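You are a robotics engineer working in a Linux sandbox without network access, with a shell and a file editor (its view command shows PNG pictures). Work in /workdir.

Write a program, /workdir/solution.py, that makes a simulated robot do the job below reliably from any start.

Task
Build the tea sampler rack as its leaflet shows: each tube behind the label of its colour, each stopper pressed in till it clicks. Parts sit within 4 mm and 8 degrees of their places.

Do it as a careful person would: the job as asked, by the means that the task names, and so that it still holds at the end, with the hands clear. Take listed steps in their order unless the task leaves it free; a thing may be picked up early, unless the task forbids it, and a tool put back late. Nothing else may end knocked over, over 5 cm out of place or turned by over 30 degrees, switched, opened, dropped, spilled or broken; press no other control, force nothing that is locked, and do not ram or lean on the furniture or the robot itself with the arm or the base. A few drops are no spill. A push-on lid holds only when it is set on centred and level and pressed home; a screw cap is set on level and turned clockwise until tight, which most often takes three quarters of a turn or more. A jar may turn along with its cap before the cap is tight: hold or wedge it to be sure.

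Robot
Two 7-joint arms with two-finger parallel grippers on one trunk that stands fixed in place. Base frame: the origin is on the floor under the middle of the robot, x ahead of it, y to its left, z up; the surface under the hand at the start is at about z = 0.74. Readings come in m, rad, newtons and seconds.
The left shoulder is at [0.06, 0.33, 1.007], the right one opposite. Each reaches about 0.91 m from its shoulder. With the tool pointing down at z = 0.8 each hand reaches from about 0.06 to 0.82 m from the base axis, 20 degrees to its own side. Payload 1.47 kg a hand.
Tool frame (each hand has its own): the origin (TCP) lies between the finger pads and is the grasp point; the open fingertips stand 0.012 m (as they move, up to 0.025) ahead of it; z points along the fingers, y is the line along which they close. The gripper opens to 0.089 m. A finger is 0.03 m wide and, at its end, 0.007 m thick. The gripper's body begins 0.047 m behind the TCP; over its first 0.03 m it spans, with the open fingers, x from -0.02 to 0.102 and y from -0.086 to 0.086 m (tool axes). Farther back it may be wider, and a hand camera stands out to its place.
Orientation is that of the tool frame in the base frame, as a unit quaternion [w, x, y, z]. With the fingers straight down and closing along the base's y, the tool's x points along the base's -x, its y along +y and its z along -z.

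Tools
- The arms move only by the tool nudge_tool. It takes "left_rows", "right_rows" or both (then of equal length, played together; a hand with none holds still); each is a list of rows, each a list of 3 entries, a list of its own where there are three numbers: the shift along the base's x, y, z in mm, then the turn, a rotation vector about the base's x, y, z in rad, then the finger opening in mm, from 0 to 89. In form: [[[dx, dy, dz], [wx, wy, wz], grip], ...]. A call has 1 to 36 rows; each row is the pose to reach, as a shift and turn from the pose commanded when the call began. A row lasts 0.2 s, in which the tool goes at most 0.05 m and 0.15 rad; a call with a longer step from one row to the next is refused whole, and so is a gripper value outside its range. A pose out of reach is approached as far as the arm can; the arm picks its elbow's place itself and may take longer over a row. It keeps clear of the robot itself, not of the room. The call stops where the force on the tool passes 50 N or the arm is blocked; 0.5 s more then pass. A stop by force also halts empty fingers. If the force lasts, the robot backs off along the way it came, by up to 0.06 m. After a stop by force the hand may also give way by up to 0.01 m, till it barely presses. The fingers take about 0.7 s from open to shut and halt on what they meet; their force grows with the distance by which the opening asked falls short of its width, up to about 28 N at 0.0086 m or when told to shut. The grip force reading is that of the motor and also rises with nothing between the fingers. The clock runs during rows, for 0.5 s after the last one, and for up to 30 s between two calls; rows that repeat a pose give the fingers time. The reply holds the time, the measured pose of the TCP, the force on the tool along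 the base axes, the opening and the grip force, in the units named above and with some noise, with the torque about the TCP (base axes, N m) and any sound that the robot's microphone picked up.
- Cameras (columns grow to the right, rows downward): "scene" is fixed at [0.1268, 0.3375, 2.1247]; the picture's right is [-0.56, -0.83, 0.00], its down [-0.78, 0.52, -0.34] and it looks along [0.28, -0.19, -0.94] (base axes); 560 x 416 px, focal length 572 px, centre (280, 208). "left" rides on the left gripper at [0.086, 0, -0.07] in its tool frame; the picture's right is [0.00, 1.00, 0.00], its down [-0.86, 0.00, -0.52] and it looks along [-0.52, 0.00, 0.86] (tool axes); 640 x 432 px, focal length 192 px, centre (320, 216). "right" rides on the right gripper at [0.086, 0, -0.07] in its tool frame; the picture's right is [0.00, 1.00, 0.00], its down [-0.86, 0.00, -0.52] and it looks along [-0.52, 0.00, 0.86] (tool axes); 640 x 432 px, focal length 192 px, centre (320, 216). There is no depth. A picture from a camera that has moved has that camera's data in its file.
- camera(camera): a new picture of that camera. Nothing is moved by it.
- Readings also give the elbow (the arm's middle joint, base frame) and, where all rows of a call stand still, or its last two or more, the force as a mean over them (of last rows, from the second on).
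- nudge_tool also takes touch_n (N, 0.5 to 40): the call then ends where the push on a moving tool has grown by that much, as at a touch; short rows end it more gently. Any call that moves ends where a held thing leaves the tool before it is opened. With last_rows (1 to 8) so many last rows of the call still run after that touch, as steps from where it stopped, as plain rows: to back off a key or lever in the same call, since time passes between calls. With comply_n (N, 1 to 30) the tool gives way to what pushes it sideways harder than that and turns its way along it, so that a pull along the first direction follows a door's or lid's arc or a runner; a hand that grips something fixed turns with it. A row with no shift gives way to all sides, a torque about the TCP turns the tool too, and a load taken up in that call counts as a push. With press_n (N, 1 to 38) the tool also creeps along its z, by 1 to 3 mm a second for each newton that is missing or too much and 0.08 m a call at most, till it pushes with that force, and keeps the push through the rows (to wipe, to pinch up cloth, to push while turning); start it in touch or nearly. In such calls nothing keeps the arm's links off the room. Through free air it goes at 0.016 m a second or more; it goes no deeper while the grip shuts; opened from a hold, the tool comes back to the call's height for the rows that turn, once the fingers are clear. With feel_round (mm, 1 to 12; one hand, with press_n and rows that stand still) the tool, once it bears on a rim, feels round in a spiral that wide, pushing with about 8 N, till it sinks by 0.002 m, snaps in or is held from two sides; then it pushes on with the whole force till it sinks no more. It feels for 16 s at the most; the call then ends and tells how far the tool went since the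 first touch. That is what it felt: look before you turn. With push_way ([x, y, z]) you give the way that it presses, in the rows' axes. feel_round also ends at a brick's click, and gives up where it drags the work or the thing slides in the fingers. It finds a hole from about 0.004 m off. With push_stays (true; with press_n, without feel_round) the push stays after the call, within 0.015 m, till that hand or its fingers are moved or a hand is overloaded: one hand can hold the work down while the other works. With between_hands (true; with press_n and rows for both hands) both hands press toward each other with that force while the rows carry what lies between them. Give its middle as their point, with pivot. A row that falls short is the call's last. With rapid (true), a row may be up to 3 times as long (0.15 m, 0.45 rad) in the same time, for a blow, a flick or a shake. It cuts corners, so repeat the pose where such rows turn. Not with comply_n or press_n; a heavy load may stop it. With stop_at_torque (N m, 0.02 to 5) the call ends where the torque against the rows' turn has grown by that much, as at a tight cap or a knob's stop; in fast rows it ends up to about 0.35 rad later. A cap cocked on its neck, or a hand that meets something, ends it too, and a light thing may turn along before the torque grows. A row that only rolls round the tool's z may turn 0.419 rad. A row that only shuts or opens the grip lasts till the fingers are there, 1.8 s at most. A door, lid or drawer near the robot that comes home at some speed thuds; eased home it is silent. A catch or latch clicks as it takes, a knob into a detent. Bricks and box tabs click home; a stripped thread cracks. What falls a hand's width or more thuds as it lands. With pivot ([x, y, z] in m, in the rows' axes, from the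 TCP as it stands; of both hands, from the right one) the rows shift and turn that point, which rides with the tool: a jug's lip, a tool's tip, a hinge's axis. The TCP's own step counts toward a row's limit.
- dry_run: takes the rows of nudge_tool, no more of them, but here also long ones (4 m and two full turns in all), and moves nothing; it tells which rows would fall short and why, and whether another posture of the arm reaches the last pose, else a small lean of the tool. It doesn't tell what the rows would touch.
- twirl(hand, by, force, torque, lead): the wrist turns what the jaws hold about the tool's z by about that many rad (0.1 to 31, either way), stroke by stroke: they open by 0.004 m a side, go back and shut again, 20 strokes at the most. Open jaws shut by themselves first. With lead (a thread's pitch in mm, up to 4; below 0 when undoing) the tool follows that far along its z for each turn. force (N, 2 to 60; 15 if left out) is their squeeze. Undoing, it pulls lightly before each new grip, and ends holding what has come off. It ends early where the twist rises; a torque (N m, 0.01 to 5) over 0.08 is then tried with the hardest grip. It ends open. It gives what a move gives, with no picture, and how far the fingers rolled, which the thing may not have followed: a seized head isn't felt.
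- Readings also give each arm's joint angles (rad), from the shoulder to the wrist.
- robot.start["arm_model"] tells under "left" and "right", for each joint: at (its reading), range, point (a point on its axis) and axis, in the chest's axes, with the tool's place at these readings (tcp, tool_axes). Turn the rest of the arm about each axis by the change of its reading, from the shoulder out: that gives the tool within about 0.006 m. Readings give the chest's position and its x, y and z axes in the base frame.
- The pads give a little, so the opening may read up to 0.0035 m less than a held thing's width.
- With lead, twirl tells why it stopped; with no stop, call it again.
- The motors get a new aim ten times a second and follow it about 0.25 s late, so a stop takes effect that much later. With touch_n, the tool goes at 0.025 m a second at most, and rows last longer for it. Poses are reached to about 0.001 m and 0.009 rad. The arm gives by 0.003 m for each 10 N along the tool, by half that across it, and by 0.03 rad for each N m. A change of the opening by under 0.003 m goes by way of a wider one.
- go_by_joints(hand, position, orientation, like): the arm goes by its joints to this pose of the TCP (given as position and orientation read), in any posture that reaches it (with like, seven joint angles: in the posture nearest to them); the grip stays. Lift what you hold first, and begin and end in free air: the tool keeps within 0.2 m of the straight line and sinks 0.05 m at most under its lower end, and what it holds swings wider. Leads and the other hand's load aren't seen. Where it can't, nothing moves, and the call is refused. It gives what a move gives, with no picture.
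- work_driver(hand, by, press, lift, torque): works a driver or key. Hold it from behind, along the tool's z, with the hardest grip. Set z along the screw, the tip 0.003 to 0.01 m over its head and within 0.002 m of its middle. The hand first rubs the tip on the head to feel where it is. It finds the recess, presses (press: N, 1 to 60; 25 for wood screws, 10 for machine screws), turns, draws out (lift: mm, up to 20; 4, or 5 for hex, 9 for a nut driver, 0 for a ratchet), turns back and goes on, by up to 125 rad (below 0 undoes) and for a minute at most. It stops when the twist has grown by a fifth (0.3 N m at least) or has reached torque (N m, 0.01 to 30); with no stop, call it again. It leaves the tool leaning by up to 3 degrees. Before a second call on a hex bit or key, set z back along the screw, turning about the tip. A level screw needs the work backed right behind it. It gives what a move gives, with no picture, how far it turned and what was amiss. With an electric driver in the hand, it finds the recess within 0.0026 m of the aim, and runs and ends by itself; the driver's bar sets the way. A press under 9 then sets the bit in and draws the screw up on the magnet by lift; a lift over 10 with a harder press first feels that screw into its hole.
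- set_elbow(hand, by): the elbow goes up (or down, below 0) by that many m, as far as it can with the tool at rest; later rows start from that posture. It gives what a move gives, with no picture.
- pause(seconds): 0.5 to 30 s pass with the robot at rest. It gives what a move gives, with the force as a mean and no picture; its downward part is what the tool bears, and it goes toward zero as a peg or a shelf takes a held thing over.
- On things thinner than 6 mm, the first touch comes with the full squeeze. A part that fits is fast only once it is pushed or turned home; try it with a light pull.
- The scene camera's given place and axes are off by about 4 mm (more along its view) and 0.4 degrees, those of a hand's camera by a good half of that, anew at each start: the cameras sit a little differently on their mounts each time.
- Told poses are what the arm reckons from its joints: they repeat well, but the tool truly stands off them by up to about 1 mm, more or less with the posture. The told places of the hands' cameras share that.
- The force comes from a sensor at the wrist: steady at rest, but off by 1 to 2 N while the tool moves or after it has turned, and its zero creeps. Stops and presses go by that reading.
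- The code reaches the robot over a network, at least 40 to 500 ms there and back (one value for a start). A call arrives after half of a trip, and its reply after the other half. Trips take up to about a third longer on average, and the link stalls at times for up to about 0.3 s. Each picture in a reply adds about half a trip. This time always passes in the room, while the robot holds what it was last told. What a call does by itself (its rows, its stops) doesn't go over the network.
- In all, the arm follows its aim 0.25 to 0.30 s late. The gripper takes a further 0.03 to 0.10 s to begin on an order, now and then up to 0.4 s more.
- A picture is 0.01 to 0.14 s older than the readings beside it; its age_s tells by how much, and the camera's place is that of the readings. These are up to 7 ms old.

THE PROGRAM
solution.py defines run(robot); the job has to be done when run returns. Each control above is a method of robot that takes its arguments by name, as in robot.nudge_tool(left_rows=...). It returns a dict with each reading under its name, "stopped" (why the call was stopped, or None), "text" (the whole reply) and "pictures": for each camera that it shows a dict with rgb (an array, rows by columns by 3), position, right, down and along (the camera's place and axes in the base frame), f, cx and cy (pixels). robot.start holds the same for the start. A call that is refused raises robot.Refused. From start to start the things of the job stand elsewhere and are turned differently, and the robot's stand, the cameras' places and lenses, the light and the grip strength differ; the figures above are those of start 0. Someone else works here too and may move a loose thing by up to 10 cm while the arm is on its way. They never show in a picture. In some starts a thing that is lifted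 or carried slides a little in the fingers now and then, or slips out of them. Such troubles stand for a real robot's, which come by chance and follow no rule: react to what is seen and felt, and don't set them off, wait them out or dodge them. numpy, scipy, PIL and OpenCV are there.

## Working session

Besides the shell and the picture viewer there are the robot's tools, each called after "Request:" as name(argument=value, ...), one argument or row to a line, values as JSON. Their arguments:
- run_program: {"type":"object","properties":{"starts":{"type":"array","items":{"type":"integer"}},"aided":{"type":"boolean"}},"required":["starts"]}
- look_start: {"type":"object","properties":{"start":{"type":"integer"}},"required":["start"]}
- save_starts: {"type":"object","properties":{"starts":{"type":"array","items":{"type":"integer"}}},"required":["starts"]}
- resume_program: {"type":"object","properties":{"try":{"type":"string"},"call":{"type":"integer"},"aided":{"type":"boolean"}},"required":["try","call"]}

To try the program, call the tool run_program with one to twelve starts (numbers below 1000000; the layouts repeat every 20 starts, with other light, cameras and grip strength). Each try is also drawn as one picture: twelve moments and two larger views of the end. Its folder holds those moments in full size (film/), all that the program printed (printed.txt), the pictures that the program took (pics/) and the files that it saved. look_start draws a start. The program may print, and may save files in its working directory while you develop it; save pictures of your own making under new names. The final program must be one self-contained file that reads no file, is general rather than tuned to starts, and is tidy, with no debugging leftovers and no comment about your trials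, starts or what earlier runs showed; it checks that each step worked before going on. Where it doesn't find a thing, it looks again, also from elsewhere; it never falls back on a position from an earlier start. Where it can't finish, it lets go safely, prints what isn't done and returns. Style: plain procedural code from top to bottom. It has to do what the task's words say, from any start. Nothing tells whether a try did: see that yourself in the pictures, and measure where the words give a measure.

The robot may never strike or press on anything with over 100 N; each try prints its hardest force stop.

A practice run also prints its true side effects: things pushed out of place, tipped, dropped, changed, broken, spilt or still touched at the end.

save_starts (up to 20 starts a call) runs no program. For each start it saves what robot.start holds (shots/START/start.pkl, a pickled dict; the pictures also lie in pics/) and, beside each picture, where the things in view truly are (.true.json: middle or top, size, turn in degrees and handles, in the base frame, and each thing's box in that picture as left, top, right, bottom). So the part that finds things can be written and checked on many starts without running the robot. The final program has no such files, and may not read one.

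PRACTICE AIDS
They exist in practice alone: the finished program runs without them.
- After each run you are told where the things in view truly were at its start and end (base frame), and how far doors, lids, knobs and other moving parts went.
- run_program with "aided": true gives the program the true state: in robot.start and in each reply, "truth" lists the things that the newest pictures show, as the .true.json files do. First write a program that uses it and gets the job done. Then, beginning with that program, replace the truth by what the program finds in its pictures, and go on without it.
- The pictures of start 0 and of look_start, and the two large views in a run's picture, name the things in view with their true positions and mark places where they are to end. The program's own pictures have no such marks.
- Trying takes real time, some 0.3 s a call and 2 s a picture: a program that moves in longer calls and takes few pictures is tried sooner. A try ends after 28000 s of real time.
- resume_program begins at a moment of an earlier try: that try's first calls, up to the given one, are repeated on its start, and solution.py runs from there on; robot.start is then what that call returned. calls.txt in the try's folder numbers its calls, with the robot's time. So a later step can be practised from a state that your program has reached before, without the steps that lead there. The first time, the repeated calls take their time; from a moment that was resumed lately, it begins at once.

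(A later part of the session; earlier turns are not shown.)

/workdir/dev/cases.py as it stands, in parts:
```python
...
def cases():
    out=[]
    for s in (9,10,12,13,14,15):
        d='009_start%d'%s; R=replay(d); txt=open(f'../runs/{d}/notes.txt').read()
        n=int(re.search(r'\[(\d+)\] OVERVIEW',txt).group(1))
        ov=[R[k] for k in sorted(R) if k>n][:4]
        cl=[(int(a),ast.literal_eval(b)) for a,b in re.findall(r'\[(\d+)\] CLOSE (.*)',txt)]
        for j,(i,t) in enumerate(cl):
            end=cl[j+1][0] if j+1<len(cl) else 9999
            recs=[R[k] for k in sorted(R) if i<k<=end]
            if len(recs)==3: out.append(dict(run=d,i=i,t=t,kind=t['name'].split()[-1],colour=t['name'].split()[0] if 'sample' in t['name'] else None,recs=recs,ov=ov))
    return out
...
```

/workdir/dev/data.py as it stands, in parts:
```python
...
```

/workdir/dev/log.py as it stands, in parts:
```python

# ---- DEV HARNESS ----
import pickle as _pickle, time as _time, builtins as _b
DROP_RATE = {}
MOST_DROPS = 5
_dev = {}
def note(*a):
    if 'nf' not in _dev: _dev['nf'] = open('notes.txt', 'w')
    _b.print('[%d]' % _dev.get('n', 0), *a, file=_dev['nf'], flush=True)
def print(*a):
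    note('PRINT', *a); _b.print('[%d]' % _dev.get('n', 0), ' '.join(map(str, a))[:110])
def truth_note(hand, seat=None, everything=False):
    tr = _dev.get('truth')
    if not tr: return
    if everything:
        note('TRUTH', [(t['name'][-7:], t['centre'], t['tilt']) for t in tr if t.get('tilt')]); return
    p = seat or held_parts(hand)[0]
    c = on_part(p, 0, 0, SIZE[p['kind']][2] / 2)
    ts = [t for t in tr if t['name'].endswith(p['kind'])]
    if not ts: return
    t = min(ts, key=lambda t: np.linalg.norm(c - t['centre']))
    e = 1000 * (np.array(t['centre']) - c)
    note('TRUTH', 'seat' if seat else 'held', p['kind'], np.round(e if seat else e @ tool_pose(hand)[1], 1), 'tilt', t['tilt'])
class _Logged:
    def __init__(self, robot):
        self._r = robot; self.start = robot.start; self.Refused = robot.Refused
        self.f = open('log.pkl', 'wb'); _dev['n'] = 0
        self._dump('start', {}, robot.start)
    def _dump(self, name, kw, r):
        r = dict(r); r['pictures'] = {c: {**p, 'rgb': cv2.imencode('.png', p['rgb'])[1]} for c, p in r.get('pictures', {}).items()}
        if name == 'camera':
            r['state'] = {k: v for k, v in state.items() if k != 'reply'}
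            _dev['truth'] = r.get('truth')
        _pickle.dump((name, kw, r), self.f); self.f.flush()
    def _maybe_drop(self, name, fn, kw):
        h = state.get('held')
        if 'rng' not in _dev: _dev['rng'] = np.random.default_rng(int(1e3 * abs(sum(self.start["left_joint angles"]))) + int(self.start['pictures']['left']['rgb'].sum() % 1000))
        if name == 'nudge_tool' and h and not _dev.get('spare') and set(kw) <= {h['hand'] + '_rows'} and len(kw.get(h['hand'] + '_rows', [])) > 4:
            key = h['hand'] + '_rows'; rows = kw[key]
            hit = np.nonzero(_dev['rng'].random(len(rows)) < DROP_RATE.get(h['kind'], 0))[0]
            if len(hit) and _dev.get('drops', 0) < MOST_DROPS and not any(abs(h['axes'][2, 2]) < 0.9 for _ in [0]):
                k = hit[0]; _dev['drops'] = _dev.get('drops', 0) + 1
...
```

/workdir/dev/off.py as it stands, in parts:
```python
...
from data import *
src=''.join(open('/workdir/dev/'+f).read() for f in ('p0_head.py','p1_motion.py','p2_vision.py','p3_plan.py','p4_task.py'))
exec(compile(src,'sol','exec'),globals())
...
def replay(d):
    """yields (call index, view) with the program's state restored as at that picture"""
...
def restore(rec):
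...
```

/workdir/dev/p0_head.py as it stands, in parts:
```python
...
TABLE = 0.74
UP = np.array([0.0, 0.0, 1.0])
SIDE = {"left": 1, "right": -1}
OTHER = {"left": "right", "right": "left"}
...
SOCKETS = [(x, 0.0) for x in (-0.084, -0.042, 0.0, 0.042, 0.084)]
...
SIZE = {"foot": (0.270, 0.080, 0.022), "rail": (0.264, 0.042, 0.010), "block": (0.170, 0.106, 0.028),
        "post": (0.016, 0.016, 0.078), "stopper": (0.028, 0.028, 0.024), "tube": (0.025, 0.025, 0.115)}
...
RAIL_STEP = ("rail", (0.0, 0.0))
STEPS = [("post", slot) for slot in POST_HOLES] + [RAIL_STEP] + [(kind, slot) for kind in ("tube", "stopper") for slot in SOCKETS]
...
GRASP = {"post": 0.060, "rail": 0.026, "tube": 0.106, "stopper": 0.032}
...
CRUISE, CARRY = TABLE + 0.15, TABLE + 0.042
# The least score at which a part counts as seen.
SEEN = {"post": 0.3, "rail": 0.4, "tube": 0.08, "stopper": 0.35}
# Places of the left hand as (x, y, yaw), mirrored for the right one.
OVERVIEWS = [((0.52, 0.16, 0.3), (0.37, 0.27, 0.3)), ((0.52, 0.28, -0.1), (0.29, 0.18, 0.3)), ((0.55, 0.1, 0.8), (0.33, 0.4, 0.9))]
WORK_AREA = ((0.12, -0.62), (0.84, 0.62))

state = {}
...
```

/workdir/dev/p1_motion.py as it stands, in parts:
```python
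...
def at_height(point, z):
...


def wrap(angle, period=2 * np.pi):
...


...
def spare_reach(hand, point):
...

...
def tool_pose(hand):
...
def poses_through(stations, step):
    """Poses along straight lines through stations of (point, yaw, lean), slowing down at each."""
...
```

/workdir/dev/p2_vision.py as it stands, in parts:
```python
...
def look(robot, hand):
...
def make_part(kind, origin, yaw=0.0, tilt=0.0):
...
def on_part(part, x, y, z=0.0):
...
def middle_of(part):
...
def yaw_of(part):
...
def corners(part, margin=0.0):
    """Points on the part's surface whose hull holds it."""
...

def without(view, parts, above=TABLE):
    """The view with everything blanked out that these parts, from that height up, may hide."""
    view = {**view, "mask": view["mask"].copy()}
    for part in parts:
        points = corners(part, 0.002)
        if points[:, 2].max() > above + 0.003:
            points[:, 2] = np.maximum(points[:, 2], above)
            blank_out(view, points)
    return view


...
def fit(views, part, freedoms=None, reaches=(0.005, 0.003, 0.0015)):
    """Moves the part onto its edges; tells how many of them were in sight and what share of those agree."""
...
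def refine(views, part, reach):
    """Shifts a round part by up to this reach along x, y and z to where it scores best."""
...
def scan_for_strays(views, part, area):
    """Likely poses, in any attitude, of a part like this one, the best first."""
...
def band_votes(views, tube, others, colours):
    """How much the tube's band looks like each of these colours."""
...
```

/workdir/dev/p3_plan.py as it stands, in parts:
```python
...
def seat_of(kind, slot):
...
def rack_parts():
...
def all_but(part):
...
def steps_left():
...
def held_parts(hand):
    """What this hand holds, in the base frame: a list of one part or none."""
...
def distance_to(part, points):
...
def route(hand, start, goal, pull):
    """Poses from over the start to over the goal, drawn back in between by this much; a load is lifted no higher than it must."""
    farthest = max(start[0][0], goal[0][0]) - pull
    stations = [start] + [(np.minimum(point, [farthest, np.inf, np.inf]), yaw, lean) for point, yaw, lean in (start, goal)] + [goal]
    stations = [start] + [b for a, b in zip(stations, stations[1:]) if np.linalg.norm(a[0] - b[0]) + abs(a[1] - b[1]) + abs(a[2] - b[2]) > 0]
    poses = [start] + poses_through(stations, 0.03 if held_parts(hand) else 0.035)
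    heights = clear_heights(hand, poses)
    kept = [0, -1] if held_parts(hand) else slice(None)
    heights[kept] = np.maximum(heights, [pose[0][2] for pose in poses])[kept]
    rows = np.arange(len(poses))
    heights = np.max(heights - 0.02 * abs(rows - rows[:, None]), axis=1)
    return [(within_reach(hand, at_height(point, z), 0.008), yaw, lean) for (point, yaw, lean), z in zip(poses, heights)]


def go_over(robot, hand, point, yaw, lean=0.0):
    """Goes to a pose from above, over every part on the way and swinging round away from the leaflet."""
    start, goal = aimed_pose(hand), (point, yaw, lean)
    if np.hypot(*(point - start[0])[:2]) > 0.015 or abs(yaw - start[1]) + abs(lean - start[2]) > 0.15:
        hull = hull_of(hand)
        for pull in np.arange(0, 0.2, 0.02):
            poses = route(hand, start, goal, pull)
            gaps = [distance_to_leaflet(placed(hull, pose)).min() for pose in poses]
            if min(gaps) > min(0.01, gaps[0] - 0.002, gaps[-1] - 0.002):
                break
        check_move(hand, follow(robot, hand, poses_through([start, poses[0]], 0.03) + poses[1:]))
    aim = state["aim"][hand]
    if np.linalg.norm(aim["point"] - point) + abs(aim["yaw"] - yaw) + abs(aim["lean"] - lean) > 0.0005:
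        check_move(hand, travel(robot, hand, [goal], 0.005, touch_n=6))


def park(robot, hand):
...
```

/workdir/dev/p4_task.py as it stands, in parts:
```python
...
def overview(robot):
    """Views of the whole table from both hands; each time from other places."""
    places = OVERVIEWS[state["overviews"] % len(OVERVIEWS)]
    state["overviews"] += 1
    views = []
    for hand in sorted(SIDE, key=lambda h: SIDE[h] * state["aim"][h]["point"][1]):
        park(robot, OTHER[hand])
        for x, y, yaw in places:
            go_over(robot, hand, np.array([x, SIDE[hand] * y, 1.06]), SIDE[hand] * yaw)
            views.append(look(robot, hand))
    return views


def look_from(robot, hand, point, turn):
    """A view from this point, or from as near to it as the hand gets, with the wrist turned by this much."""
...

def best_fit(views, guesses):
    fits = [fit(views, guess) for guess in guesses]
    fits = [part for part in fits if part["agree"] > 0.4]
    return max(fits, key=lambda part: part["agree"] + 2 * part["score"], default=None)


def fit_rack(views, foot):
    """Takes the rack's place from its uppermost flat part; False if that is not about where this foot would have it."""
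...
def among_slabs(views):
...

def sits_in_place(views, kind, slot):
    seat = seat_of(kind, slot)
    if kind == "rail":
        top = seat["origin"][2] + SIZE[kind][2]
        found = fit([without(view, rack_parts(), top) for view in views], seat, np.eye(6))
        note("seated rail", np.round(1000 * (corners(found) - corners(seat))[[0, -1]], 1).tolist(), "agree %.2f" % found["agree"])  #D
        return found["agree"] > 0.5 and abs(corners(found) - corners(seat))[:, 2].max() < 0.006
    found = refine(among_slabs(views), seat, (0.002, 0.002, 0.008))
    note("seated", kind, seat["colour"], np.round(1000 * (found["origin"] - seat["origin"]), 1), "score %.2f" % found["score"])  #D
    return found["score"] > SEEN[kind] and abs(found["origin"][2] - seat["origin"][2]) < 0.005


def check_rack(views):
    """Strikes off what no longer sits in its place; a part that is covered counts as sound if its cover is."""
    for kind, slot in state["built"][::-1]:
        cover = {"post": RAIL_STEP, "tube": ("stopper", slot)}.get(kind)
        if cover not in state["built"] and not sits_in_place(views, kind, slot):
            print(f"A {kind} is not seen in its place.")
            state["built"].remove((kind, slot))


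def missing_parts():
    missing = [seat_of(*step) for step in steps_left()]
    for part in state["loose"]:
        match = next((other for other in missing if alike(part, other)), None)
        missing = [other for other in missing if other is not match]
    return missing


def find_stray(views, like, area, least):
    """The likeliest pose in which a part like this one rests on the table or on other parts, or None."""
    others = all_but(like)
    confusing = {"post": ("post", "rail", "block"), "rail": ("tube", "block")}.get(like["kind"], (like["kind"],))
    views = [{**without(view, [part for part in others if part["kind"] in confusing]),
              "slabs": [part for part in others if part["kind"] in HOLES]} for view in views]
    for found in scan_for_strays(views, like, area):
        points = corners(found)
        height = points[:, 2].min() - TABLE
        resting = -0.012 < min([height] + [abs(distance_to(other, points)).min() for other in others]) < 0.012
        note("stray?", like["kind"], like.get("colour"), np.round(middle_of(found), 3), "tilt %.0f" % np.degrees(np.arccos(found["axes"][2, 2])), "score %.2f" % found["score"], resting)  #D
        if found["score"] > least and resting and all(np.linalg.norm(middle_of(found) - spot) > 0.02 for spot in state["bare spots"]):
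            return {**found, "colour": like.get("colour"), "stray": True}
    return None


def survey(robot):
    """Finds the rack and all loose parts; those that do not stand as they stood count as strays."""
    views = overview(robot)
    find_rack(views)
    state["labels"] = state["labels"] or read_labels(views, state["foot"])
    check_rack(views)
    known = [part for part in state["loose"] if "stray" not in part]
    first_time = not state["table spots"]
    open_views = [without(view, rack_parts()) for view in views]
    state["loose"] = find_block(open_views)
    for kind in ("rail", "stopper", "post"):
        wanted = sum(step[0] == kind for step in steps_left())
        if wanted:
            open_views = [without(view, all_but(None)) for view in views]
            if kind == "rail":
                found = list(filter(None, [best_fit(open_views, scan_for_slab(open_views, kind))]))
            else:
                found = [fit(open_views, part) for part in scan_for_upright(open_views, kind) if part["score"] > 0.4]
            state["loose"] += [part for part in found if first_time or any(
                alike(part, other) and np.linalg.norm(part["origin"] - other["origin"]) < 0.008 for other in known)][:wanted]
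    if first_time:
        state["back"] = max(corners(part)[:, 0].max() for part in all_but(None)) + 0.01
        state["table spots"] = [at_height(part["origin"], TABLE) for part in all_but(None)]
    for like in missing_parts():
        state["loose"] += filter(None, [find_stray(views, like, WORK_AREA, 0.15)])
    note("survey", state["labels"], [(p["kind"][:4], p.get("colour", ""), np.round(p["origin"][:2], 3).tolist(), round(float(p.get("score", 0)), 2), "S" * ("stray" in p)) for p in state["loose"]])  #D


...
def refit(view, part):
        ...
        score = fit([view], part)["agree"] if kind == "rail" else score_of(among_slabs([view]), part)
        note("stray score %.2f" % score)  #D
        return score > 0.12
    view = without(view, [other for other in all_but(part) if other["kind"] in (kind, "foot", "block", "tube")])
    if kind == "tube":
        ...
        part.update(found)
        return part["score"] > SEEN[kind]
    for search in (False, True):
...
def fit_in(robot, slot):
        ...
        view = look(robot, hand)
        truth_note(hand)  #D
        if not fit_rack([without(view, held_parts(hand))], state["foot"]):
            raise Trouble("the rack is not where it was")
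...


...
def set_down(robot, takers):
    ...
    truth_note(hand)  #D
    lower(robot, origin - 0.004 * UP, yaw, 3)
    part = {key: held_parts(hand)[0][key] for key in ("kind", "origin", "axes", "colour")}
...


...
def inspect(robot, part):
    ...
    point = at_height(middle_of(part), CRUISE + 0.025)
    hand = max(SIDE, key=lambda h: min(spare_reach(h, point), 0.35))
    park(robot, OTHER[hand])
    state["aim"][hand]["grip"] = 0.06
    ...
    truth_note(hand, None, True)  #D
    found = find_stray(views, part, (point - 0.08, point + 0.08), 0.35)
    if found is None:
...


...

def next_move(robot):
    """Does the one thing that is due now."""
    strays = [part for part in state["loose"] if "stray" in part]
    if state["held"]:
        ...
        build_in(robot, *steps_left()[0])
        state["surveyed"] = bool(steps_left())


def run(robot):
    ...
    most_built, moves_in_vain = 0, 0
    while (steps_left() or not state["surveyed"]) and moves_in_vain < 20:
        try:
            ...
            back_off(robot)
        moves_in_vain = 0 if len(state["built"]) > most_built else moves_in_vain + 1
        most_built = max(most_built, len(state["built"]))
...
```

```bash
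cd /workdir/dev && cat > t21.py <<'E'
from off import *
import off,re
off.note=lambda *a:None
S={}
for s in (1,5,6,7,9,16,17):
    d='011_start%d'%s; R=replay(d); txt=open(f'../runs/{d}/notes.txt').read(); ks=sorted(R)
    ends=[(int(a),'ov') for a in re.findall(r'\[(\d+)\] survey',txt)][1:7]+[(int(a),'close') for a in re.findall(r'\[(\d+)\] TRUTH \[',txt)][:5]
    for e,mode in ends:
        idx=[k for k in ks if k<=e][-4 if mode=='ov' else -3:]
        vs=[restore(R[k]) for k in idx]
        tr=[t for k in idx for t in R[k][1]['truth']]
        f=[t for t in tr if 'foot' in t['name']]
        if not f: continue
        f=f[-1]; state['foot']=make_part('foot',at_height(f['centre'],TABLE),yaw_of(state['foot'])+wrap(np.radians(f['yaw'])-yaw_of(state['foot']),np.pi)); state['loose']=[]
        if mode=='close' and np.linalg.norm((tool_pose(vs[-1]['hand'])[0]-state['foot']['origin'])[:2])>0.13: continue
        there=lambda st:any(t['name'].endswith(st[0]) and np.linalg.norm(middle_of(seat_of(*st))-t['centre'])<0.005 for t in tr)
        state['built']=[st for st in STEPS if there(st)]; B=state['built']
        tubes=[seat_of(*st) for st in B if st[0]=='tube']
        for st in STEPS:
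            p=seat_of(*st); k=st[0]; v2=among_slabs(vs)
            if k=='post' and RAIL_STEP in B: continue
            if k=='stopper' and ('tube',st[1]) not in B: continue
            if k=='tube' and RAIL_STEP not in B: continue
            if k=='rail': continue
            if k=='tube': x=band_votes(vs,p,tubes,[p['colour']])[0]; k+=' '+p['colour']
            else: x=refine(v2,p,(0.002,0.002,0.004))['score']
            S.setdefault((mode,k,st in B),[]).append(x)
for k,a in sorted(S.items()): print(k,len(a),np.round(np.percentile(a,[0,10,50,90,100]),2))
E
python3 t21.py; cd ../runs; grep -h -A3 "TRUTH \[" 011_start18/notes.txt | grep "stray?" | cut -c1-100 | head -30
```

```text
('close', 'post', True) 2 [0.98 0.98 0.99 1.   1.  ]
('close', 'stopper', False) 37 [0.   0.   0.   0.03 0.05]
('close', 'stopper', True) 12 [0.21 0.56 0.73 0.83 0.84]
('close', 'tube blue', True) 10 [0.3  0.32 0.57 0.61 0.66]
('close', 'tube cream', True) 10 [0.68 0.74 0.88 0.96 0.96]
('close', 'tube green', True) 10 [0.55 0.65 0.76 0.81 0.82]
('close', 'tube red', False) 1 [0.16 0.16 0.16 0.16 0.16]
('close', 'tube red', True) 9 [0.55 0.64 0.75 0.82 0.84]
('close', 'tube yellow', True) 10 [0.65 0.66 0.87 0.9  0.91]
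('ov', 'post', True) 4 [0.97 0.97 0.98 0.99 0.99]
('ov', 'stopper', False) 40 [0.   0.   0.   0.02 0.04]
('ov', 'stopper', True) 133 [0.   0.22 0.77 0.91 0.97]
('ov', 'tube blue', True) 35 [0.21 0.31 0.52 0.7  0.79]
('ov', 'tube cream', True) 35 [0.   0.38 0.77 0.87 0.9 ]
('ov', 'tube green', True) 35 [0.   0.54 0.73 0.8  0.84]
('ov', 'tube red', False) 2 [0.   0.   0.01 0.01 0.01]
('ov', 'tube red', True) 33 [0.   0.   0.75 0.83 0.86]
('ov', 'tube yellow', True) 35 [0.64 0.68 0.82 0.88 0.89]
[62] stray? post None [0.813 0.226 0.781] tilt 128 score 0.73 True
[68] stray? post None [0.791 0.211 0.793] tilt 13 score 0.58 False
[68] stray? post None [0.792 0.21  0.793] tilt 13 score 0.57 False
[68] stray? post None [0.791 0.21  0.793] tilt 13 score 0.57 False
[83] stray? post None [ 0.455 -0.049  0.747] tilt 127 score 0.59 False
[83] stray? post None [ 0.434 -0.071  0.749] tilt 122 score 0.55 False
[83] stray? post None [ 0.456 -0.052  0.744] tilt 131 score 0.53 False
[110] stray? post None [0.757 0.055 0.846] tilt 47 score 0.67 False
[110] stray? post None [0.807 0.222 0.786] tilt 51 score 0.67 False
[116] stray? post None [0.713 0.199 0.753] tilt 64 score 0.96 True
[141] stray? post None [ 0.44  -0.073  0.746] tilt 128 score 0.79 False
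[141] stray? post None [0.778 0.151 0.814] tilt 64 score 0.69 False
[147] stray? post None [0.701 0.146 0.728] tilt 169 score 0.96 False
[147] stray? post None [0.709 0.172 0.753] tilt 107 score 0.90 True
[163] stray? post None [ 0.457 -0.046  0.753] tilt 113 score 0.66 True
[163] stray? post None [ 0.432 -0.074  0.76 ] tilt 96 score 0.66 True
[173] stray? post None [ 0.459 -0.047  0.755] tilt 108 score 0.69 True
[173] stray? post None [ 0.458 -0.048  0.752] tilt 118 score 0.65 False
[173] stray? post None [ 0.434 -0.069  0.747] tilt 128 score 0.63 False
[183] stray? post None [ 0.46  -0.047  0.76 ] tilt 95 score 0.73 True
[183] stray? post None [ 0.458 -0.046  0.754] tilt 110 score 0.68 True
[183] stray? post None [ 0.458 -0.051  0.747] tilt 126 score 0.64 False
```

```bash
cd /workdir/dev && python3 - <<'E'
def sub(f,a,b):
    s=open(f).read(); assert s.count(a)==1,(f,a,s.count(a)); open(f,'w').write(s.replace(a,b))
def cut(f,a,b,new):
    s=open(f).read(); i=s.index(a); j=s.index(b,i); open(f,'w').write(s[:i]+new+s[j:])
f='p0_head.py'
cut(f,'# The least score at which','WORK_AREA =','''# Places of the left hand as (x, y, yaw), mirrored for the right one.
OVERVIEWS = [((0.52, 0.16, 0.3), (0.37, 0.27, 0.3)), ((0.5, 0.22, 0.3), (0.3, 0.17, 0.1)), ((0.46, 0.08, 0.0), (0.32, 0.36, 0.5))]
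''')
f='p2_vision.py'
sub(f,'def without(view, parts, above=TABLE):','def without(view, parts, above=TABLE, margin=0.002):')
sub(f,'points = corners(part, 0.002)','points = corners(part, margin)')
f='p3_plan.py'
sub(f,'''    poses = [start] + poses_through(stations, 0.03 if held_parts(hand) else 0.035)
''','''    step = _dev.get("step", 0.015) if held_parts(hand) else 0.035
    poses = [start] + poses_through(stations, step)
''')
sub(f,'heights - 0.02 * abs(','heights - 0.65 * step * abs(')
sub(f,'poses_through([start, poses[0]], 0.03)','poses_through([start, poses[0]], 0.025)')
f='p4_task.py'
sub(f,'''def best_fit(''','''def look_at_rack(robot, hand):
    park(robot, OTHER[hand])
    return [look_from(robot, hand, at_height(on_part(state["foot"], along, 0), z), turn)
            for turn, z, along in ((0.7, 0.92, 0.04), (1.6, 1.0, 0.0), (2.7, 0.92, -0.04))]


def nearer_hand(point):
    return max(SIDE, key=lambda hand: min(spare_reach(hand, point), 0.35))


def best_fit(''')
cut(f,'def sits_in_place','def missing_parts','''def sits_in_place(views, kind, slot):
    seat = seat_of(kind, slot)
    if kind == "rail":
        found = fit(views, seat, np.eye(6))
        note("seated rail", np.round(1000 * (corners(found) - corners(seat))[[0, -1]], 1).tolist(), "agree %.2f" % found["agree"])  #D
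        return found["agree"] > 0.5 and abs(corners(found) - corners(seat))[:, 2].max() < 0.006
    if kind == "tube":
        vote = band_votes(views, seat, [part for part in rack_parts() if part["kind"] == kind], [seat["colour"]])[0]
        note("seated tube", seat["colour"], "vote %.2f" % vote)  #D
        return vote > 0.2
    found = refine(among_slabs(views), seat, (0.003, 0.003, 0.009))
    note("seated", kind, np.round(1000 * (found["origin"] - seat["origin"]), 1), "score %.2f" % found["score"])  #D
    return found["score"] > 0.2 and abs(found["origin"][2] - seat["origin"][2]) < 0.006


def check_rack(robot):
    """Strikes off what close views do not show in its place, and returns them; what carries a later part is sound if that is."""
    views = look_at_rack(robot, nearer_hand(state["foot"]["origin"]))
    fit_rack(views, state["foot"])
    for kind, slot in state["built"][::-1]:
        covers = {"post": [RAIL_STEP], "rail": [("tube", at) for at in SOCKETS], "tube": [("stopper", slot)], "stopper": []}[kind]
        if not set(covers) & set(state["built"]) and not sits_in_place(views, kind, slot):
            print(f"A {kind} is not seen in its place.")
            state["built"].remove((kind, slot))
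            state["surveyed"] = False
    return views


''')
cut(f,'def find_stray','def survey','''def find_stray(views, like, area, least):
    """The likeliest pose in which a part like this one rests on the table or on other parts, or None."""
    others = all_but(like)
    confusing = {"post": ("post", "rail", "block"), "rail": ("tube", "block")}.get(like["kind"], (like["kind"],))
    views = among_slabs([without(view, [part for part in others if part["kind"] in confusing], margin=0.005) for view in views])
    for found in scan_for_strays(views, like, area):
        points, middle = corners(found), middle_of(found)
        height = points[:, 2].min() - TABLE
        resting = -0.012 < min([height] + [abs(distance_to(other, points)).min() for other in others]) < 0.012
        apart = all(distance_to(other, middle) > 0.003 for other in others)
        note("stray?", like["kind"], like.get("colour"), np.round(middle, 3), "tilt %.0f" % np.degrees(np.arccos(found["axes"][2, 2])), "score %.2f" % found["score"], resting, apart)  #D
        if found["score"] > least and resting and apart and all(np.linalg.norm(middle - spot) > 0.02 for spot in state["bare spots"]):
            return {**found, "colour": like.get("colour"), "stray": True}
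    return None


''')
sub(f,'''    check_rack(views)
    known =''','''    close_views = check_rack(robot) if state["built"] else []
    known =''')
sub(f,'find_stray(views, like, WORK_AREA, 0.15)','find_stray(views + close_views, like, WORK_AREA, 0.2)')
sub(f,'''    park(robot, OTHER[hand])
    views = [look_from(robot, hand, at_height(on_part(state["foot"], along, 0), z), turn)
             for turn, z, along in ((0.7, 0.92, 0.04), (1.6, 1.0, 0.0), (2.7, 0.92, -0.04))]
    foot = fit''','''    views = look_at_rack(robot, hand)
    foot = fit''')
sub(f,'return part["score"] > SEEN[kind]','return part["score"] > 0.15')
sub(f,'''    hand = max(SIDE, key=lambda h: min(spare_reach(h, point), 0.35))
''','''    hand = nearer_hand(point)
''')
sub(f,'(point - 0.08, point + 0.08), 0.35)','(point - 0.08, point + 0.08), 0.5)')
sub(f,'''        state["surveyed"] = bool(steps_left())
''','''        if not steps_left():
            check_rack(robot)
''')
sub(f,'while (steps_left() or not state["surveyed"]) and moves_in_vain < 20:','while steps_left() and moves_in_vain < 20:')
sub(f,'''        try:
            next_move(robot)
''','''        if dev_stop(): break  #D
        try:
            next_move(robot)
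''')
sub(f,'''        moves_in_vain = 0 if len''','''        if _dev.pop("dropped", 0): moves_in_vain = 0  #D
        moves_in_vain = 0 if len''')
open('log.py','w').write('''

# ---- DEV HARNESS ----
import pickle as _pickle, time as _time, builtins as _b
DROPS = {"post": 3, "rail": 1, "tube": 2, "stopper": 0}
LAST_STEP = 5
TIME_OUT = 1300
_dev = {}
def note(*a):
    if 'nf' not in _dev: _dev['nf'] = open('notes.txt', 'w')
    _b.print('[%d]' % _dev.get('n', 0), *a, file=_dev['nf'], flush=True)
def print(*a):
    note('PRINT', *a)
    s = ' '.join(map(str, a))[:70]
    if 'slipped' not in s or not any(DROPS.values()): _b.print('[%d]' % _dev.get('n', 0), s)
def dev_stop():
    return len(state['built']) >= LAST_STEP or state['reply']['t'] > TIME_OUT
def truth_note(hand, seat=None, everything=False):
    tr = _dev.get('truth')
    if not tr: return
    if everything:
        P = tool_pose(hand)[0]
        note('TRUTH', [(t['name'][-7:], t['centre'], t['tilt']) for t in tr if t.get('tilt') or np.hypot(*(t['centre'] - P)[:2]) < 0.03]); return
    p = seat or held_parts(hand)[0]
    c = middle_of(p)
    ts = [t for t in tr if t['name'].endswith(p['kind'])]
    if not ts: return
    t = min(ts, key=lambda t: np.linalg.norm(c - t['centre']))
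    e = 1000 * (np.array(t['centre']) - c)
    note('TRUTH', 'seat' if seat else 'held', p['kind'], np.round(e if seat else e @ tool_pose(hand)[1], 1), 'tilt', t['tilt'], 'thought %.0f' % np.degrees(np.arccos(min(1, p['axes'][2, 2]))))
class _Logged:
    def __init__(self, robot):
        self._r = robot; self.start = robot.start; self.Refused = robot.Refused
        self.f = open('log.pkl', 'wb'); _dev['n'] = 0
        _dev['rng'] = np.random.default_rng(int(robot.start['pictures']['left']['rgb'].sum()))
        _dev['left'] = dict(DROPS)
        self._dump('start', {}, robot.start)
    def _dump(self, name, kw, r):
        r = dict(r); r['pictures'] = {c: {**p, 'rgb': cv2.imencode('.png', p['rgb'])[1]} for c, p in r.get('pictures', {}).items()}
        if name == 'camera':
            r['state'] = {k: v for k, v in state.items() if k != 'reply'}
            _dev['truth'] = r.get('truth')
        _pickle.dump((name, kw, r), self.f); self.f.flush()
    def _maybe_drop(self, name, fn, kw):
        h = state.get('held')
        if name == 'nudge_tool' and h and _dev.get('carrying') and _dev['left'][h['kind']] and set(kw) == {h['hand'] + '_rows'}:
            key = h['hand'] + '_rows'; rows = kw[key]
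            if len(rows) > 8 and _dev['rng'].random() < 0.8:
                k = int(_dev['rng'].integers(1, len(rows) - 1)); _dev['left'][h['kind']] -= 1; _dev['dropped'] = 1
                wide = 1000 * SIZE[h['kind']][1] + 8
                fn(**{key: rows[:k] + [[a, b, wide] for a, b, _ in rows[k:k + 3]]})
                r = dict(fn(**{key: [[[0, 0, 0], [0, 0, 0], 0.0]]})); r['stopped'] = 'DEV DROP'
                note('DEV DROP', h['kind'], h['colour'], 'step', _dev.get('step'), 'row', k, 'of', len(rows), np.round(state['aim'][h['hand']]['point'] + 0.001 * np.array(rows[k][0]) - GRASP[h['kind']] * UP, 3))
                return r
        return fn(**kw)
    def __getattr__(self, name):
        fn = getattr(self._r, name)
        def call(**kw):
            r = self._maybe_drop(name, fn, kw); _dev['n'] += 1
            self._dump(name, kw, r)
            if r.get('heard') or r.get('stopped'): note('   t=%s heard=%s stopped=%s' % (r.get('t'), r.get('heard'), str(r.get('stopped'))[:80]))
            return r
        return call
_fit_in = fit_in
def fit_in(robot, slot):
    _dev['carrying'] = True
    try: _fit_in(robot, slot)
    finally: _dev['carrying'] = False
_lower = lower
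def lower(robot, origin, yaw, force):
    if not _dev.get('carrying') and _dev.get('truth'): look(robot, state['held']['hand']); truth_note(state['held']['hand'])
    return _lower(robot, origin, yaw, force)
_run = run
def run(robot):
    t0 = _time.time()
    try:
        _run(_Logged(robot))
    finally:
        _b.print('built %d, t=%.0f, real %.0f s' % (len(state.get('built', [])), state['reply']['t'], _time.time() - t0))
''')
sub(f,'''    truth_note(hand)  #D
    lower(robot, origin - 0.004''','''    lower(robot, origin - 0.004''')
s=open('off.py').read()
if '_dev' not in s: open('off.py','a').write("_dev={}\n")
E
./build.sh; python3 t19.py 2>&1 | grep -c NONE
```

```text
1549 ../solution.py
0
```

Request:
run_program(
  starts=[0,2,3,8,13,18],
  aided=true,
)

```text
start 0: the program ran to its end; ended at 927 s after 295 calls; force stops 0; side effects: none; picture: runs/012_start0/film.png
truly, at the start (base frame, m): slate rack foot middle [0.411, 0.01, 0.751], turned 65.0 degrees; rack post middle [0.35, -0.17, 0.779], turned -60.0 degrees; rack post middle [0.424, -0.317, 0.779], turned -94.0 degrees; rack rail middle [0.568, -0.015, 0.745], turned -102.0 degrees; red sample tube middle [0.511, 0.231, 0.803], turned -115.0 degrees; cream sample tube middle [0.473, 0.281, 0.803], turned -115.0 degrees; green sample tube middle [0.537, 0.285, 0.803], turned -115.0 degrees; yellow sample tube middle [0.498, 0.336, 0.803], turned -115.0 degrees; blue sample tube middle [0.562, 0.34, 0.803], turned -115.0 degrees; tube stopper middle [0.524, -0.195, 0.752], turned -99.0 degrees; tube stopper middle [0.435, -0.274, 0.752], turned -54.0 degrees; tube stopper middle [0.628, -0.283, 0.752], turned -85.0 degrees; tube stopper middle [0.454, -0.208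, 0.752], turned -98.0 degrees; tube stopper middle [0.603, -0.347, 0.752], turned -106.0 degrees; filling block middle [0.511, 0.297, 0.754], turned -115.0 degrees; leaflet middle [0.779, 0.234, 0.873], turned -94.0 degrees
truly, at the end (base frame, m): slate rack foot middle [0.411, 0.01, 0.751], turned 65.0 degrees; rack post middle [0.361, -0.097, 0.787], turned -55.0 degrees; rack post middle [0.425, -0.317, 0.779], turned -107.0 degrees; rack rail middle [0.568, -0.015, 0.745], turned -102.0 degrees; red sample tube middle [0.511, 0.231, 0.803], turned -115.0 degrees; cream sample tube middle [0.473, 0.281, 0.803], turned -115.0 degrees; green sample tube middle [0.537, 0.285, 0.803], turned -115.0 degrees; yellow sample tube middle [0.498, 0.336, 0.803], turned -115.0 degrees; blue sample tube middle [0.562, 0.34, 0.803], turned -115.0 degrees; tube stopper middle [0.524, -0.195, 0.752], turned -99.0 degrees; tube stopper middle [0.435, -0.274, 0.752], turned -54.0 degrees; tube stopper middle [0.628, -0.283, 0.752], turned -85.0 degrees; tube stopper middle [0.454, -0.208, 0.752], turned -98.0 degrees; tube stopper middle [0.603, -0.347, 0.752], turned -106.0 degrees; filling block middle [0.511, 0.297, 0.754], turned -115.0 degrees
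[50] Trouble: there is no post where one seemed to be.
[65] Trouble: there is no post where one seemed to be.
[86] Trouble: the left hand was stopped: stopped in row 4 (left hand): the 
[111] Trouble: no loose post is to be seen.
[134] Trouble: there is no post where one seemed to be.
[150] Trouble: no loose post is to be seen.
[174] Trouble: the left hand was stopped: stopped in row 11 (left hand): the
[197] Trouble: there is no post where one seemed to be.
[213] Trouble: no loose post is to be seen.
[229] Trouble: no loose post is to be seen.
[245] Trouble: no loose post is to be seen.
[267] Trouble: there is no post where one seemed to be.
[292] Trouble: the post is not where it was.
[294] Not done: post, rail, tube, tube, tube, tube, tube, stopper, stopper, 
built 1, t=927, real 1523 s

start 2: the program ran to its end; ended at 659 s after 258 calls; force stops 0; side effects: ws post1 is still touched; picture: runs/012_start2/film.png
truly, at the start (base frame, m): slate rack foot middle [0.352, -0.031, 0.751], turned 128.0 degrees; rack post middle [0.388, -0.216, 0.779], turned -82.0 degrees; rack post middle [0.307, -0.33, 0.779], turned -117.0 degrees; rack rail middle [0.532, -0.119, 0.745], turned -92.0 degrees; red sample tube middle [0.453, 0.224, 0.803], turned -78.0 degrees; cream sample tube middle [0.392, 0.242, 0.803], turned -78.0 degrees; green sample tube middle [0.441, 0.283, 0.803], turned -78.0 degrees; yellow sample tube middle [0.38, 0.3, 0.803], turned -78.0 degrees; blue sample tube middle [0.428, 0.341, 0.803], turned -78.0 degrees; tube stopper middle [0.367, -0.266, 0.752], turned -78.0 degrees; tube stopper middle [0.446, -0.227, 0.752], turned -105.0 degrees; tube stopper middle [0.413, -0.44, 0.752], turned 156.0 degrees; tube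 stopper middle [0.439, -0.313, 0.752], turned -115.0 degrees; tube stopper middle [0.478, -0.401, 0.752], turned -54.0 degrees; filling block middle [0.413, 0.277, 0.754], turned -78.0 degrees; leaflet middle [0.709, 0.203, 0.873], turned -94.0 degrees
truly, at the end (base frame, m): slate rack foot middle [0.352, -0.031, 0.751], turned 128.0 degrees; rack post middle [0.48, 0.129, 0.779], turned 82.0 degrees; rack post middle [0.302, -0.299, 0.778], turned 180.0 degrees; rack rail middle [0.532, -0.119, 0.745], turned -92.0 degrees; red sample tube middle [0.453, 0.224, 0.803], turned -78.0 degrees; cream sample tube middle [0.392, 0.242, 0.803], turned -78.0 degrees; green sample tube middle [0.441, 0.283, 0.803], turned -78.0 degrees; yellow sample tube middle [0.38, 0.3, 0.803], turned -78.0 degrees; blue sample tube middle [0.428, 0.341, 0.803], turned -78.0 degrees; tube stopper middle [0.367, -0.266, 0.752], turned -78.0 degrees; tube stopper middle [0.45, -0.231, 0.752], turned -103.0 degrees; tube stopper middle [0.413, -0.44, 0.752], turned 156.0 degrees; tube stopper middle [0.439, -0.313, 0.752], turned -115.0 degrees; tube stopper middle [0.478, -0.401, 0.752], turned -54.0 degrees; filling block middle [0.413, 0.277, 0.754], turned -78.0 degrees; leaflet middle [0.681, -0.27, 0.873], turned 90.0 degrees
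[121] Trouble: the right hand was stopped: DEV DROP.
[142] Trouble: the post is not where it was.
[166] Trouble: the post is not between the fingers.
[187] Trouble: the right hand was stopped: stopped in row 17 (right hand): t
[235] Trouble: the right hand was stopped: stopped in row 11 (right hand): t
[237] Trouble: the right hand was stopped: stopped in row 11 (right hand): t
[239] Trouble: the right hand was stopped: stopped in row 11 (right hand): t
[241] Trouble: the right hand was stopped: stopped in row 11 (right hand): t
[243] Trouble: the right hand was stopped: stopped in row 11 (right hand): t
[245] Trouble: the right hand was stopped: stopped in row 11 (right hand): t
[247] Trouble: the right hand was stopped: stopped in row 11 (right hand): t
[249] Trouble: the right hand was stopped: stopped in row 11 (right hand): t
[251] Trouble: the right hand was stopped: stopped in row 11 (right hand): t
[253] Trouble: the right hand was stopped: stopped in row 11 (right hand): t
[255] Trouble: the right hand was stopped: stopped in row 11 (right hand): t
[255] Not done: post, post, rail, tube, tube, tube, tube, tube, stopper, sto
built 0, t=659, real 1044 s

start 3: the program ran to its end; ended at 685 s after 254 calls; force stops 0; side effects: none; picture: runs/012_start3/film.png
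truly, at the start (base frame, m): slate rack foot middle [0.387, 0.004, 0.751], turned -108.0 degrees; rack post middle [0.295, -0.212, 0.779], turned -74.0 degrees; rack post middle [0.394, -0.172, 0.779], turned -59.0 degrees; rack rail middle [0.529, -0.029, 0.745], turned -88.0 degrees; red sample tube middle [0.538, 0.246, 0.803], turned -88.0 degrees; cream sample tube middle [0.482, 0.274, 0.803], turned -88.0 degrees; green sample tube middle [0.537, 0.305, 0.803], turned -88.0 degrees; yellow sample tube middle [0.48, 0.334, 0.803], turned -88.0 degrees; blue sample tube middle [0.535, 0.365, 0.803], turned -88.0 degrees; tube stopper middle [0.399, -0.224, 0.752], turned -57.0 degrees; tube stopper middle [0.464, -0.178, 0.752], turned -69.0 degrees; tube stopper middle [0.542, -0.288, 0.752], turned -121.0 degrees; tube stopper middle [0.34, -0.299, 0.752], turned -103.0 degrees; tube stopper middle [0.402, -0.301, 0.752], turned -152.0 degrees; filling block middle [0.509, 0.305, 0.754], turned -88.0 degrees; leaflet middle [0.707, 0.221, 0.873], turned -93.0 degrees
truly, at the end (base frame, m): slate rack foot middle [0.387, 0.004, 0.751], turned -108.0 degrees; rack post middle [0.504, -0.233, 0.779], turned -27.0 degrees; rack post middle [0.423, 0.116, 0.787], turned -2.0 degrees; rack rail middle [0.529, -0.029, 0.745], turned -88.0 degrees; red sample tube middle [0.538, 0.246, 0.803], turned -88.0 degrees; cream sample tube middle [0.482, 0.274, 0.803], turned -88.0 degrees; green sample tube middle [0.537, 0.305, 0.803], turned -88.0 degrees; yellow sample tube middle [0.48, 0.334, 0.803], turned -88.0 degrees; blue sample tube middle [0.535, 0.365, 0.803], turned -88.0 degrees; tube stopper middle [0.399, -0.224, 0.752], turned -57.0 degrees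; tube stopper middle [0.464, -0.178, 0.752], turned -69.0 degrees; tube stopper middle [0.542, -0.288, 0.752], turned -121.0 degrees; tube stopper middle [0.34, -0.299, 0.752], turned -103.0 degrees; tube stopper middle [0.402, -0.301, 0.752], turned -152.0 degrees; filling block middle [0.509, 0.305, 0.754], turned -88.0 degrees
[48] Trouble: the right hand was stopped: DEV DROP.
[95] Trouble: there is no post where one seemed to be.
[116] Trouble: there is no post where one seemed to be.
[138] Trouble: there is no post where one seemed to be.
[160] Trouble: there is no post where one seemed to be.
[177] Trouble: no loose post is to be seen.
[194] Trouble: no loose post is to be seen.
[217] Trouble: there is no post where one seemed to be.
[234] Trouble: no loose post is to be seen.
[253] Not done: post, rail, tube, tube, tube, tube, tube, stopper, stopper, 
built 1, t=685, real 1150 s

start 8: the program ran to its end; ended at 698 s after 258 calls; force stops 0; side effects: none; picture: runs/012_start8/film.png
truly, at the start (base frame, m): slate rack foot middle [0.454, -0.099, 0.751], turned -104.0 degrees; rack post middle [0.342, -0.321, 0.779], turned -93.0 degrees; rack post middle [0.451, -0.304, 0.779], turned -113.0 degrees; rack rail middle [0.28, -0.16, 0.745], turned 92.0 degrees; red sample tube middle [0.39, 0.135, 0.803], turned -113.0 degrees; cream sample tube middle [0.35, 0.185, 0.803], turned -113.0 degrees; green sample tube middle [0.414, 0.191, 0.803], turned -113.0 degrees; yellow sample tube middle [0.374, 0.24, 0.803], turned -113.0 degrees; blue sample tube middle [0.437, 0.246, 0.803], turned -113.0 degrees; tube stopper middle [0.404, -0.283, 0.752], turned 49.0 degrees; tube stopper middle [0.29, -0.34, 0.752], turned -117.0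 degrees; tube stopper middle [0.359, -0.376, 0.752], turned -97.0 degrees; tube stopper middle [0.412, -0.4, 0.752], turned -83.0 degrees; tube stopper middle [0.516, -0.321, 0.752], turned -94.0 degrees; filling block middle [0.388, 0.201, 0.754], turned -113.0 degrees; leaflet middle [0.681, -0.32, 0.873], turned 90.0 degrees
truly, at the end (base frame, m): slate rack foot middle [0.454, -0.099, 0.751], turned -104.0 degrees; rack post middle [0.342, -0.321, 0.779], turned -93.0 degrees; rack post middle [0.309, -0.046, 0.748], turned -1.0 degrees; rack rail middle [0.279, -0.16, 0.745], turned 92.0 degrees; red sample tube middle [0.39, 0.135, 0.803], turned -113.0 degrees; cream sample tube middle [0.35, 0.185, 0.803], turned -113.0 degrees; green sample tube middle [0.414, 0.191, 0.803], turned -113.0 degrees; yellow sample tube middle [0.374, 0.24, 0.803], turned -113.0 degrees; blue sample tube middle [0.437, 0.246, 0.803], turned -113.0 degrees; tube stopper middle [0.404, -0.283, 0.752], turned 49.0 degrees; tube stopper middle [0.29, -0.34, 0.752], turned -117.0 degrees; tube stopper middle [0.359, -0.376, 0.752], turned -97.0 degrees; tube stopper middle [0.412, -0.4, 0.752], turned -83.0 degrees; tube stopper middle [0.516, -0.321, 0.752], turned -94.0 degrees; filling block middle [0.388, 0.201, 0.754], turned -113.0 degrees; mini tea cake middle [0.4, 0.69, 0.75], turned -75.0 degrees
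[85] Trouble: the post is not between the fingers.
[103] Trouble: there is no post where one seemed to be.
[150] Trouble: the post is not where it was.
[245] Trouble: there is no post where one seemed to be.
[257] Not done: post, post, rail, tube, tube, tube, tube, tube, stopper, sto
built 0, t=698, real 1137 s

start 13: the program ran to its end; ended at 738 s after 248 calls; force stops 0; side effects: none; picture: runs/012_start13/film.png
truly, at the start (base frame, m): slate rack foot middle [0.374, -0.024, 0.751], turned -126.0 degrees; rack post middle [0.317, -0.235, 0.779], turned -116.0 degrees; rack post middle [0.416, -0.301, 0.779], turned -82.0 degrees; rack rail middle [0.546, -0.052, 0.745], turned -94.0 degrees; red sample tube middle [0.544, 0.197, 0.803], turned -73.0 degrees; cream sample tube middle [0.481, 0.209, 0.803], turned -73.0 degrees; green sample tube middle [0.526, 0.255, 0.803], turned -73.0 degrees; yellow sample tube middle [0.464, 0.267, 0.803], turned -73.0 degrees; blue sample tube middle [0.508, 0.312, 0.803], turned -73.0 degrees; tube stopper middle [0.37, -0.271, 0.752], turned 63.0 degrees; tube stopper middle [0.424, -0.236, 0.752], turned -75.0 degrees; tube stopper middle [0.367, -0.348, 0.752], turned -106.0 degrees; tube stopper middle [0.472, -0.21, 0.752], turned -93.0 degrees; tube stopper middle [0.539, -0.28, 0.752], turned -59.0 degrees; filling block middle [0.499, 0.246, 0.754], turned -73.0 degrees; leaflet middle [0.731, -0.22, 0.873], turned 90.0 degrees
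truly, at the end (base frame, m): slate rack foot middle [0.374, -0.024, 0.751], turned -126.0 degrees; rack post middle [0.314, -0.228, 0.779], turned -116.0 degrees; rack post middle [0.443, 0.071, 0.787], turned -28.0 degrees; rack rail middle [0.546, -0.052, 0.745], turned -94.0 degrees; red sample tube middle [0.544, 0.197, 0.803], turned -73.0 degrees; cream sample tube middle [0.481, 0.209, 0.803], turned -73.0 degrees; green sample tube middle [0.526, 0.255, 0.803], turned -73.0 degrees; yellow sample tube middle [0.464, 0.267, 0.803], turned -73.0 degrees; blue sample tube middle [0.508, 0.312, 0.803], turned -73.0 degrees; tube stopper middle [0.37, -0.271, 0.752], turned 63.0 degrees; tube stopper middle [0.424, -0.236, 0.752], turned -75.0 degrees; tube stopper middle [0.367, -0.348, 0.752], turned -106.0 degrees; tube stopper middle [0.472, -0.21, 0.752], turned -93.0 degrees; tube stopper middle [0.539, -0.28, 0.752], turned -59.0 degrees; filling block middle [0.499, 0.246, 0.754], turned -73.0 degrees
[72] Trouble: there is no post where one seemed to be.
[89] Trouble: no loose post is to be seen.
[117] Trouble: the left hand was stopped: stopped in row 9 (left hand): the 
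[134] Trouble: no loose post is to be seen.
[156] Trouble: there is no post where one seemed to be.
[172] Trouble: no loose post is to be seen.
[188] Trouble: no loose post is to be seen.
[214] Trouble: the post is not where it was.
[230] Trouble: no loose post is to be seen.
[247] Not done: post, rail, tube, tube, tube, tube, tube, stopper, stopper, 
built 1, t=738, real 1211 s

start 18: the program ran to its end; ended at 638 s after 228 calls; force stops 0; side effects: ws post1 is still touched; picture: runs/012_start18/film.png
truly, at the start (base frame, m): slate rack foot middle [0.495, -0.048, 0.751], turned -134.0 degrees; rack post middle [0.451, -0.212, 0.779], turned -62.0 degrees; rack post middle [0.496, -0.268, 0.779], turned -126.0 degrees; rack rail middle [0.68, -0.026, 0.745], turned -89.0 degrees; red sample tube middle [0.687, 0.164, 0.803], turned -98.0 degrees; cream sample tube middle [0.636, 0.201, 0.803], turned -98.0 degrees; green sample tube middle [0.695, 0.223, 0.803], turned -98.0 degrees; yellow sample tube middle [0.644, 0.26, 0.803], turned -98.0 degrees; blue sample tube middle [0.704, 0.282, 0.803], turned -98.0 degrees; tube stopper middle [0.613, -0.207, 0.752], turned -82.0 degrees; tube stopper middle [0.673, -0.19, 0.752], turned 86.0 degrees; tube stopper middle [0.454, -0.357, 0.752], turned -1.0 degrees; tube stopper middle [0.69, -0.279, 0.752], turned -68.0 degrees; tube stopper middle [0.573, -0.259, 0.752], turned -53.0 degrees; filling block middle [0.668, 0.227, 0.754], turned -98.0 degrees
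truly, at the end (base frame, m): slate rack foot middle [0.495, -0.048, 0.751], turned -134.0 degrees; rack post middle [0.54, 0.027, 0.77], turned 39.0 degrees; rack post middle [0.599, -0.119, 0.818], turned 81.0 degrees; rack rail middle [0.68, -0.026, 0.745], turned -89.0 degrees; red sample tube middle [0.687, 0.164, 0.803], turned -98.0 degrees; cream sample tube middle [0.636, 0.201, 0.803], turned -98.0 degrees; green sample tube middle [0.695, 0.223, 0.803], turned -98.0 degrees; yellow sample tube middle [0.644, 0.26, 0.803], turned -98.0 degrees; blue sample tube middle [0.704, 0.282, 0.803], turned -98.0 degrees; tube stopper middle [0.613, -0.207, 0.752], turned -82.0 degrees; tube stopper middle [0.673, -0.19, 0.752], turned 86.0 degrees; tube stopper middle [0.454, -0.357, 0.752], turned -1.0 degrees; tube stopper middle [0.69, -0.279, 0.752], turned -68.0 degrees; tube stopper middle [0.573, -0.259, 0.752], turned -53.0 degrees; leaflet middle [0.84, -0.225, 0.873], turned 92.0 degrees; filling block middle [0.668, 0.227, 0.754], turned -98.0 degrees
[74] Trouble: there is no post where one seemed to be.
[91] Trouble: no hand gets at the post.
[107] Trouble: there is no post where one seemed to be.
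[125] Trouble: the post is not where it was.
[192] Trouble: the right hand was stopped: stopped in row 6 (right hand): th
[194] Trouble: the right hand was stopped: stopped in row 6 (right hand): th
[196] Trouble: the right hand was stopped: stopped in row 6 (right hand): th
[198] Trouble: the right hand was stopped: stopped in row 7 (right hand): th
[200] Trouble: the right hand was stopped: stopped in row 7 (right hand): th
[202] Trouble: the right hand was stopped: stopped in row 7 (right hand): th
[204] Trouble: the right hand was stopped: stopped in row 6 (right hand): th
[206] Trouble: the right hand was stopped: stopped in row 7 (right hand): th
[208] Trouble: the right hand was stopped: stopped in row 7 (right hand): th
[210] Trouble: the right hand was stopped: stopped in row 6 (right hand): th
[212] Trouble: the right hand was stopped: stopped in row 6 (right hand): th
[214] Trouble: the right hand was stopped: stopped in row 6 (right hand): th
[216] Trouble: the right hand was stopped: stopped in row 6 (right hand): th
[218] Trouble: the right hand was stopped: stopped in row 7 (right hand): th
[220] Trouble: the right hand was stopped: stopped in row 6 (right hand): th
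[222] Trouble: the right hand was stopped: stopped in row 6 (right hand): th
[224] Trouble: the right hand was stopped: stopped in row 7 (right hand): th
[226] Trouble: the right hand was stopped: stopped in row 7 (right hand): th
[226] Not done: post, post, rail, tube, tube, tube, tube, tube, stopper, sto
built 0, t=638, real 1070 s
```

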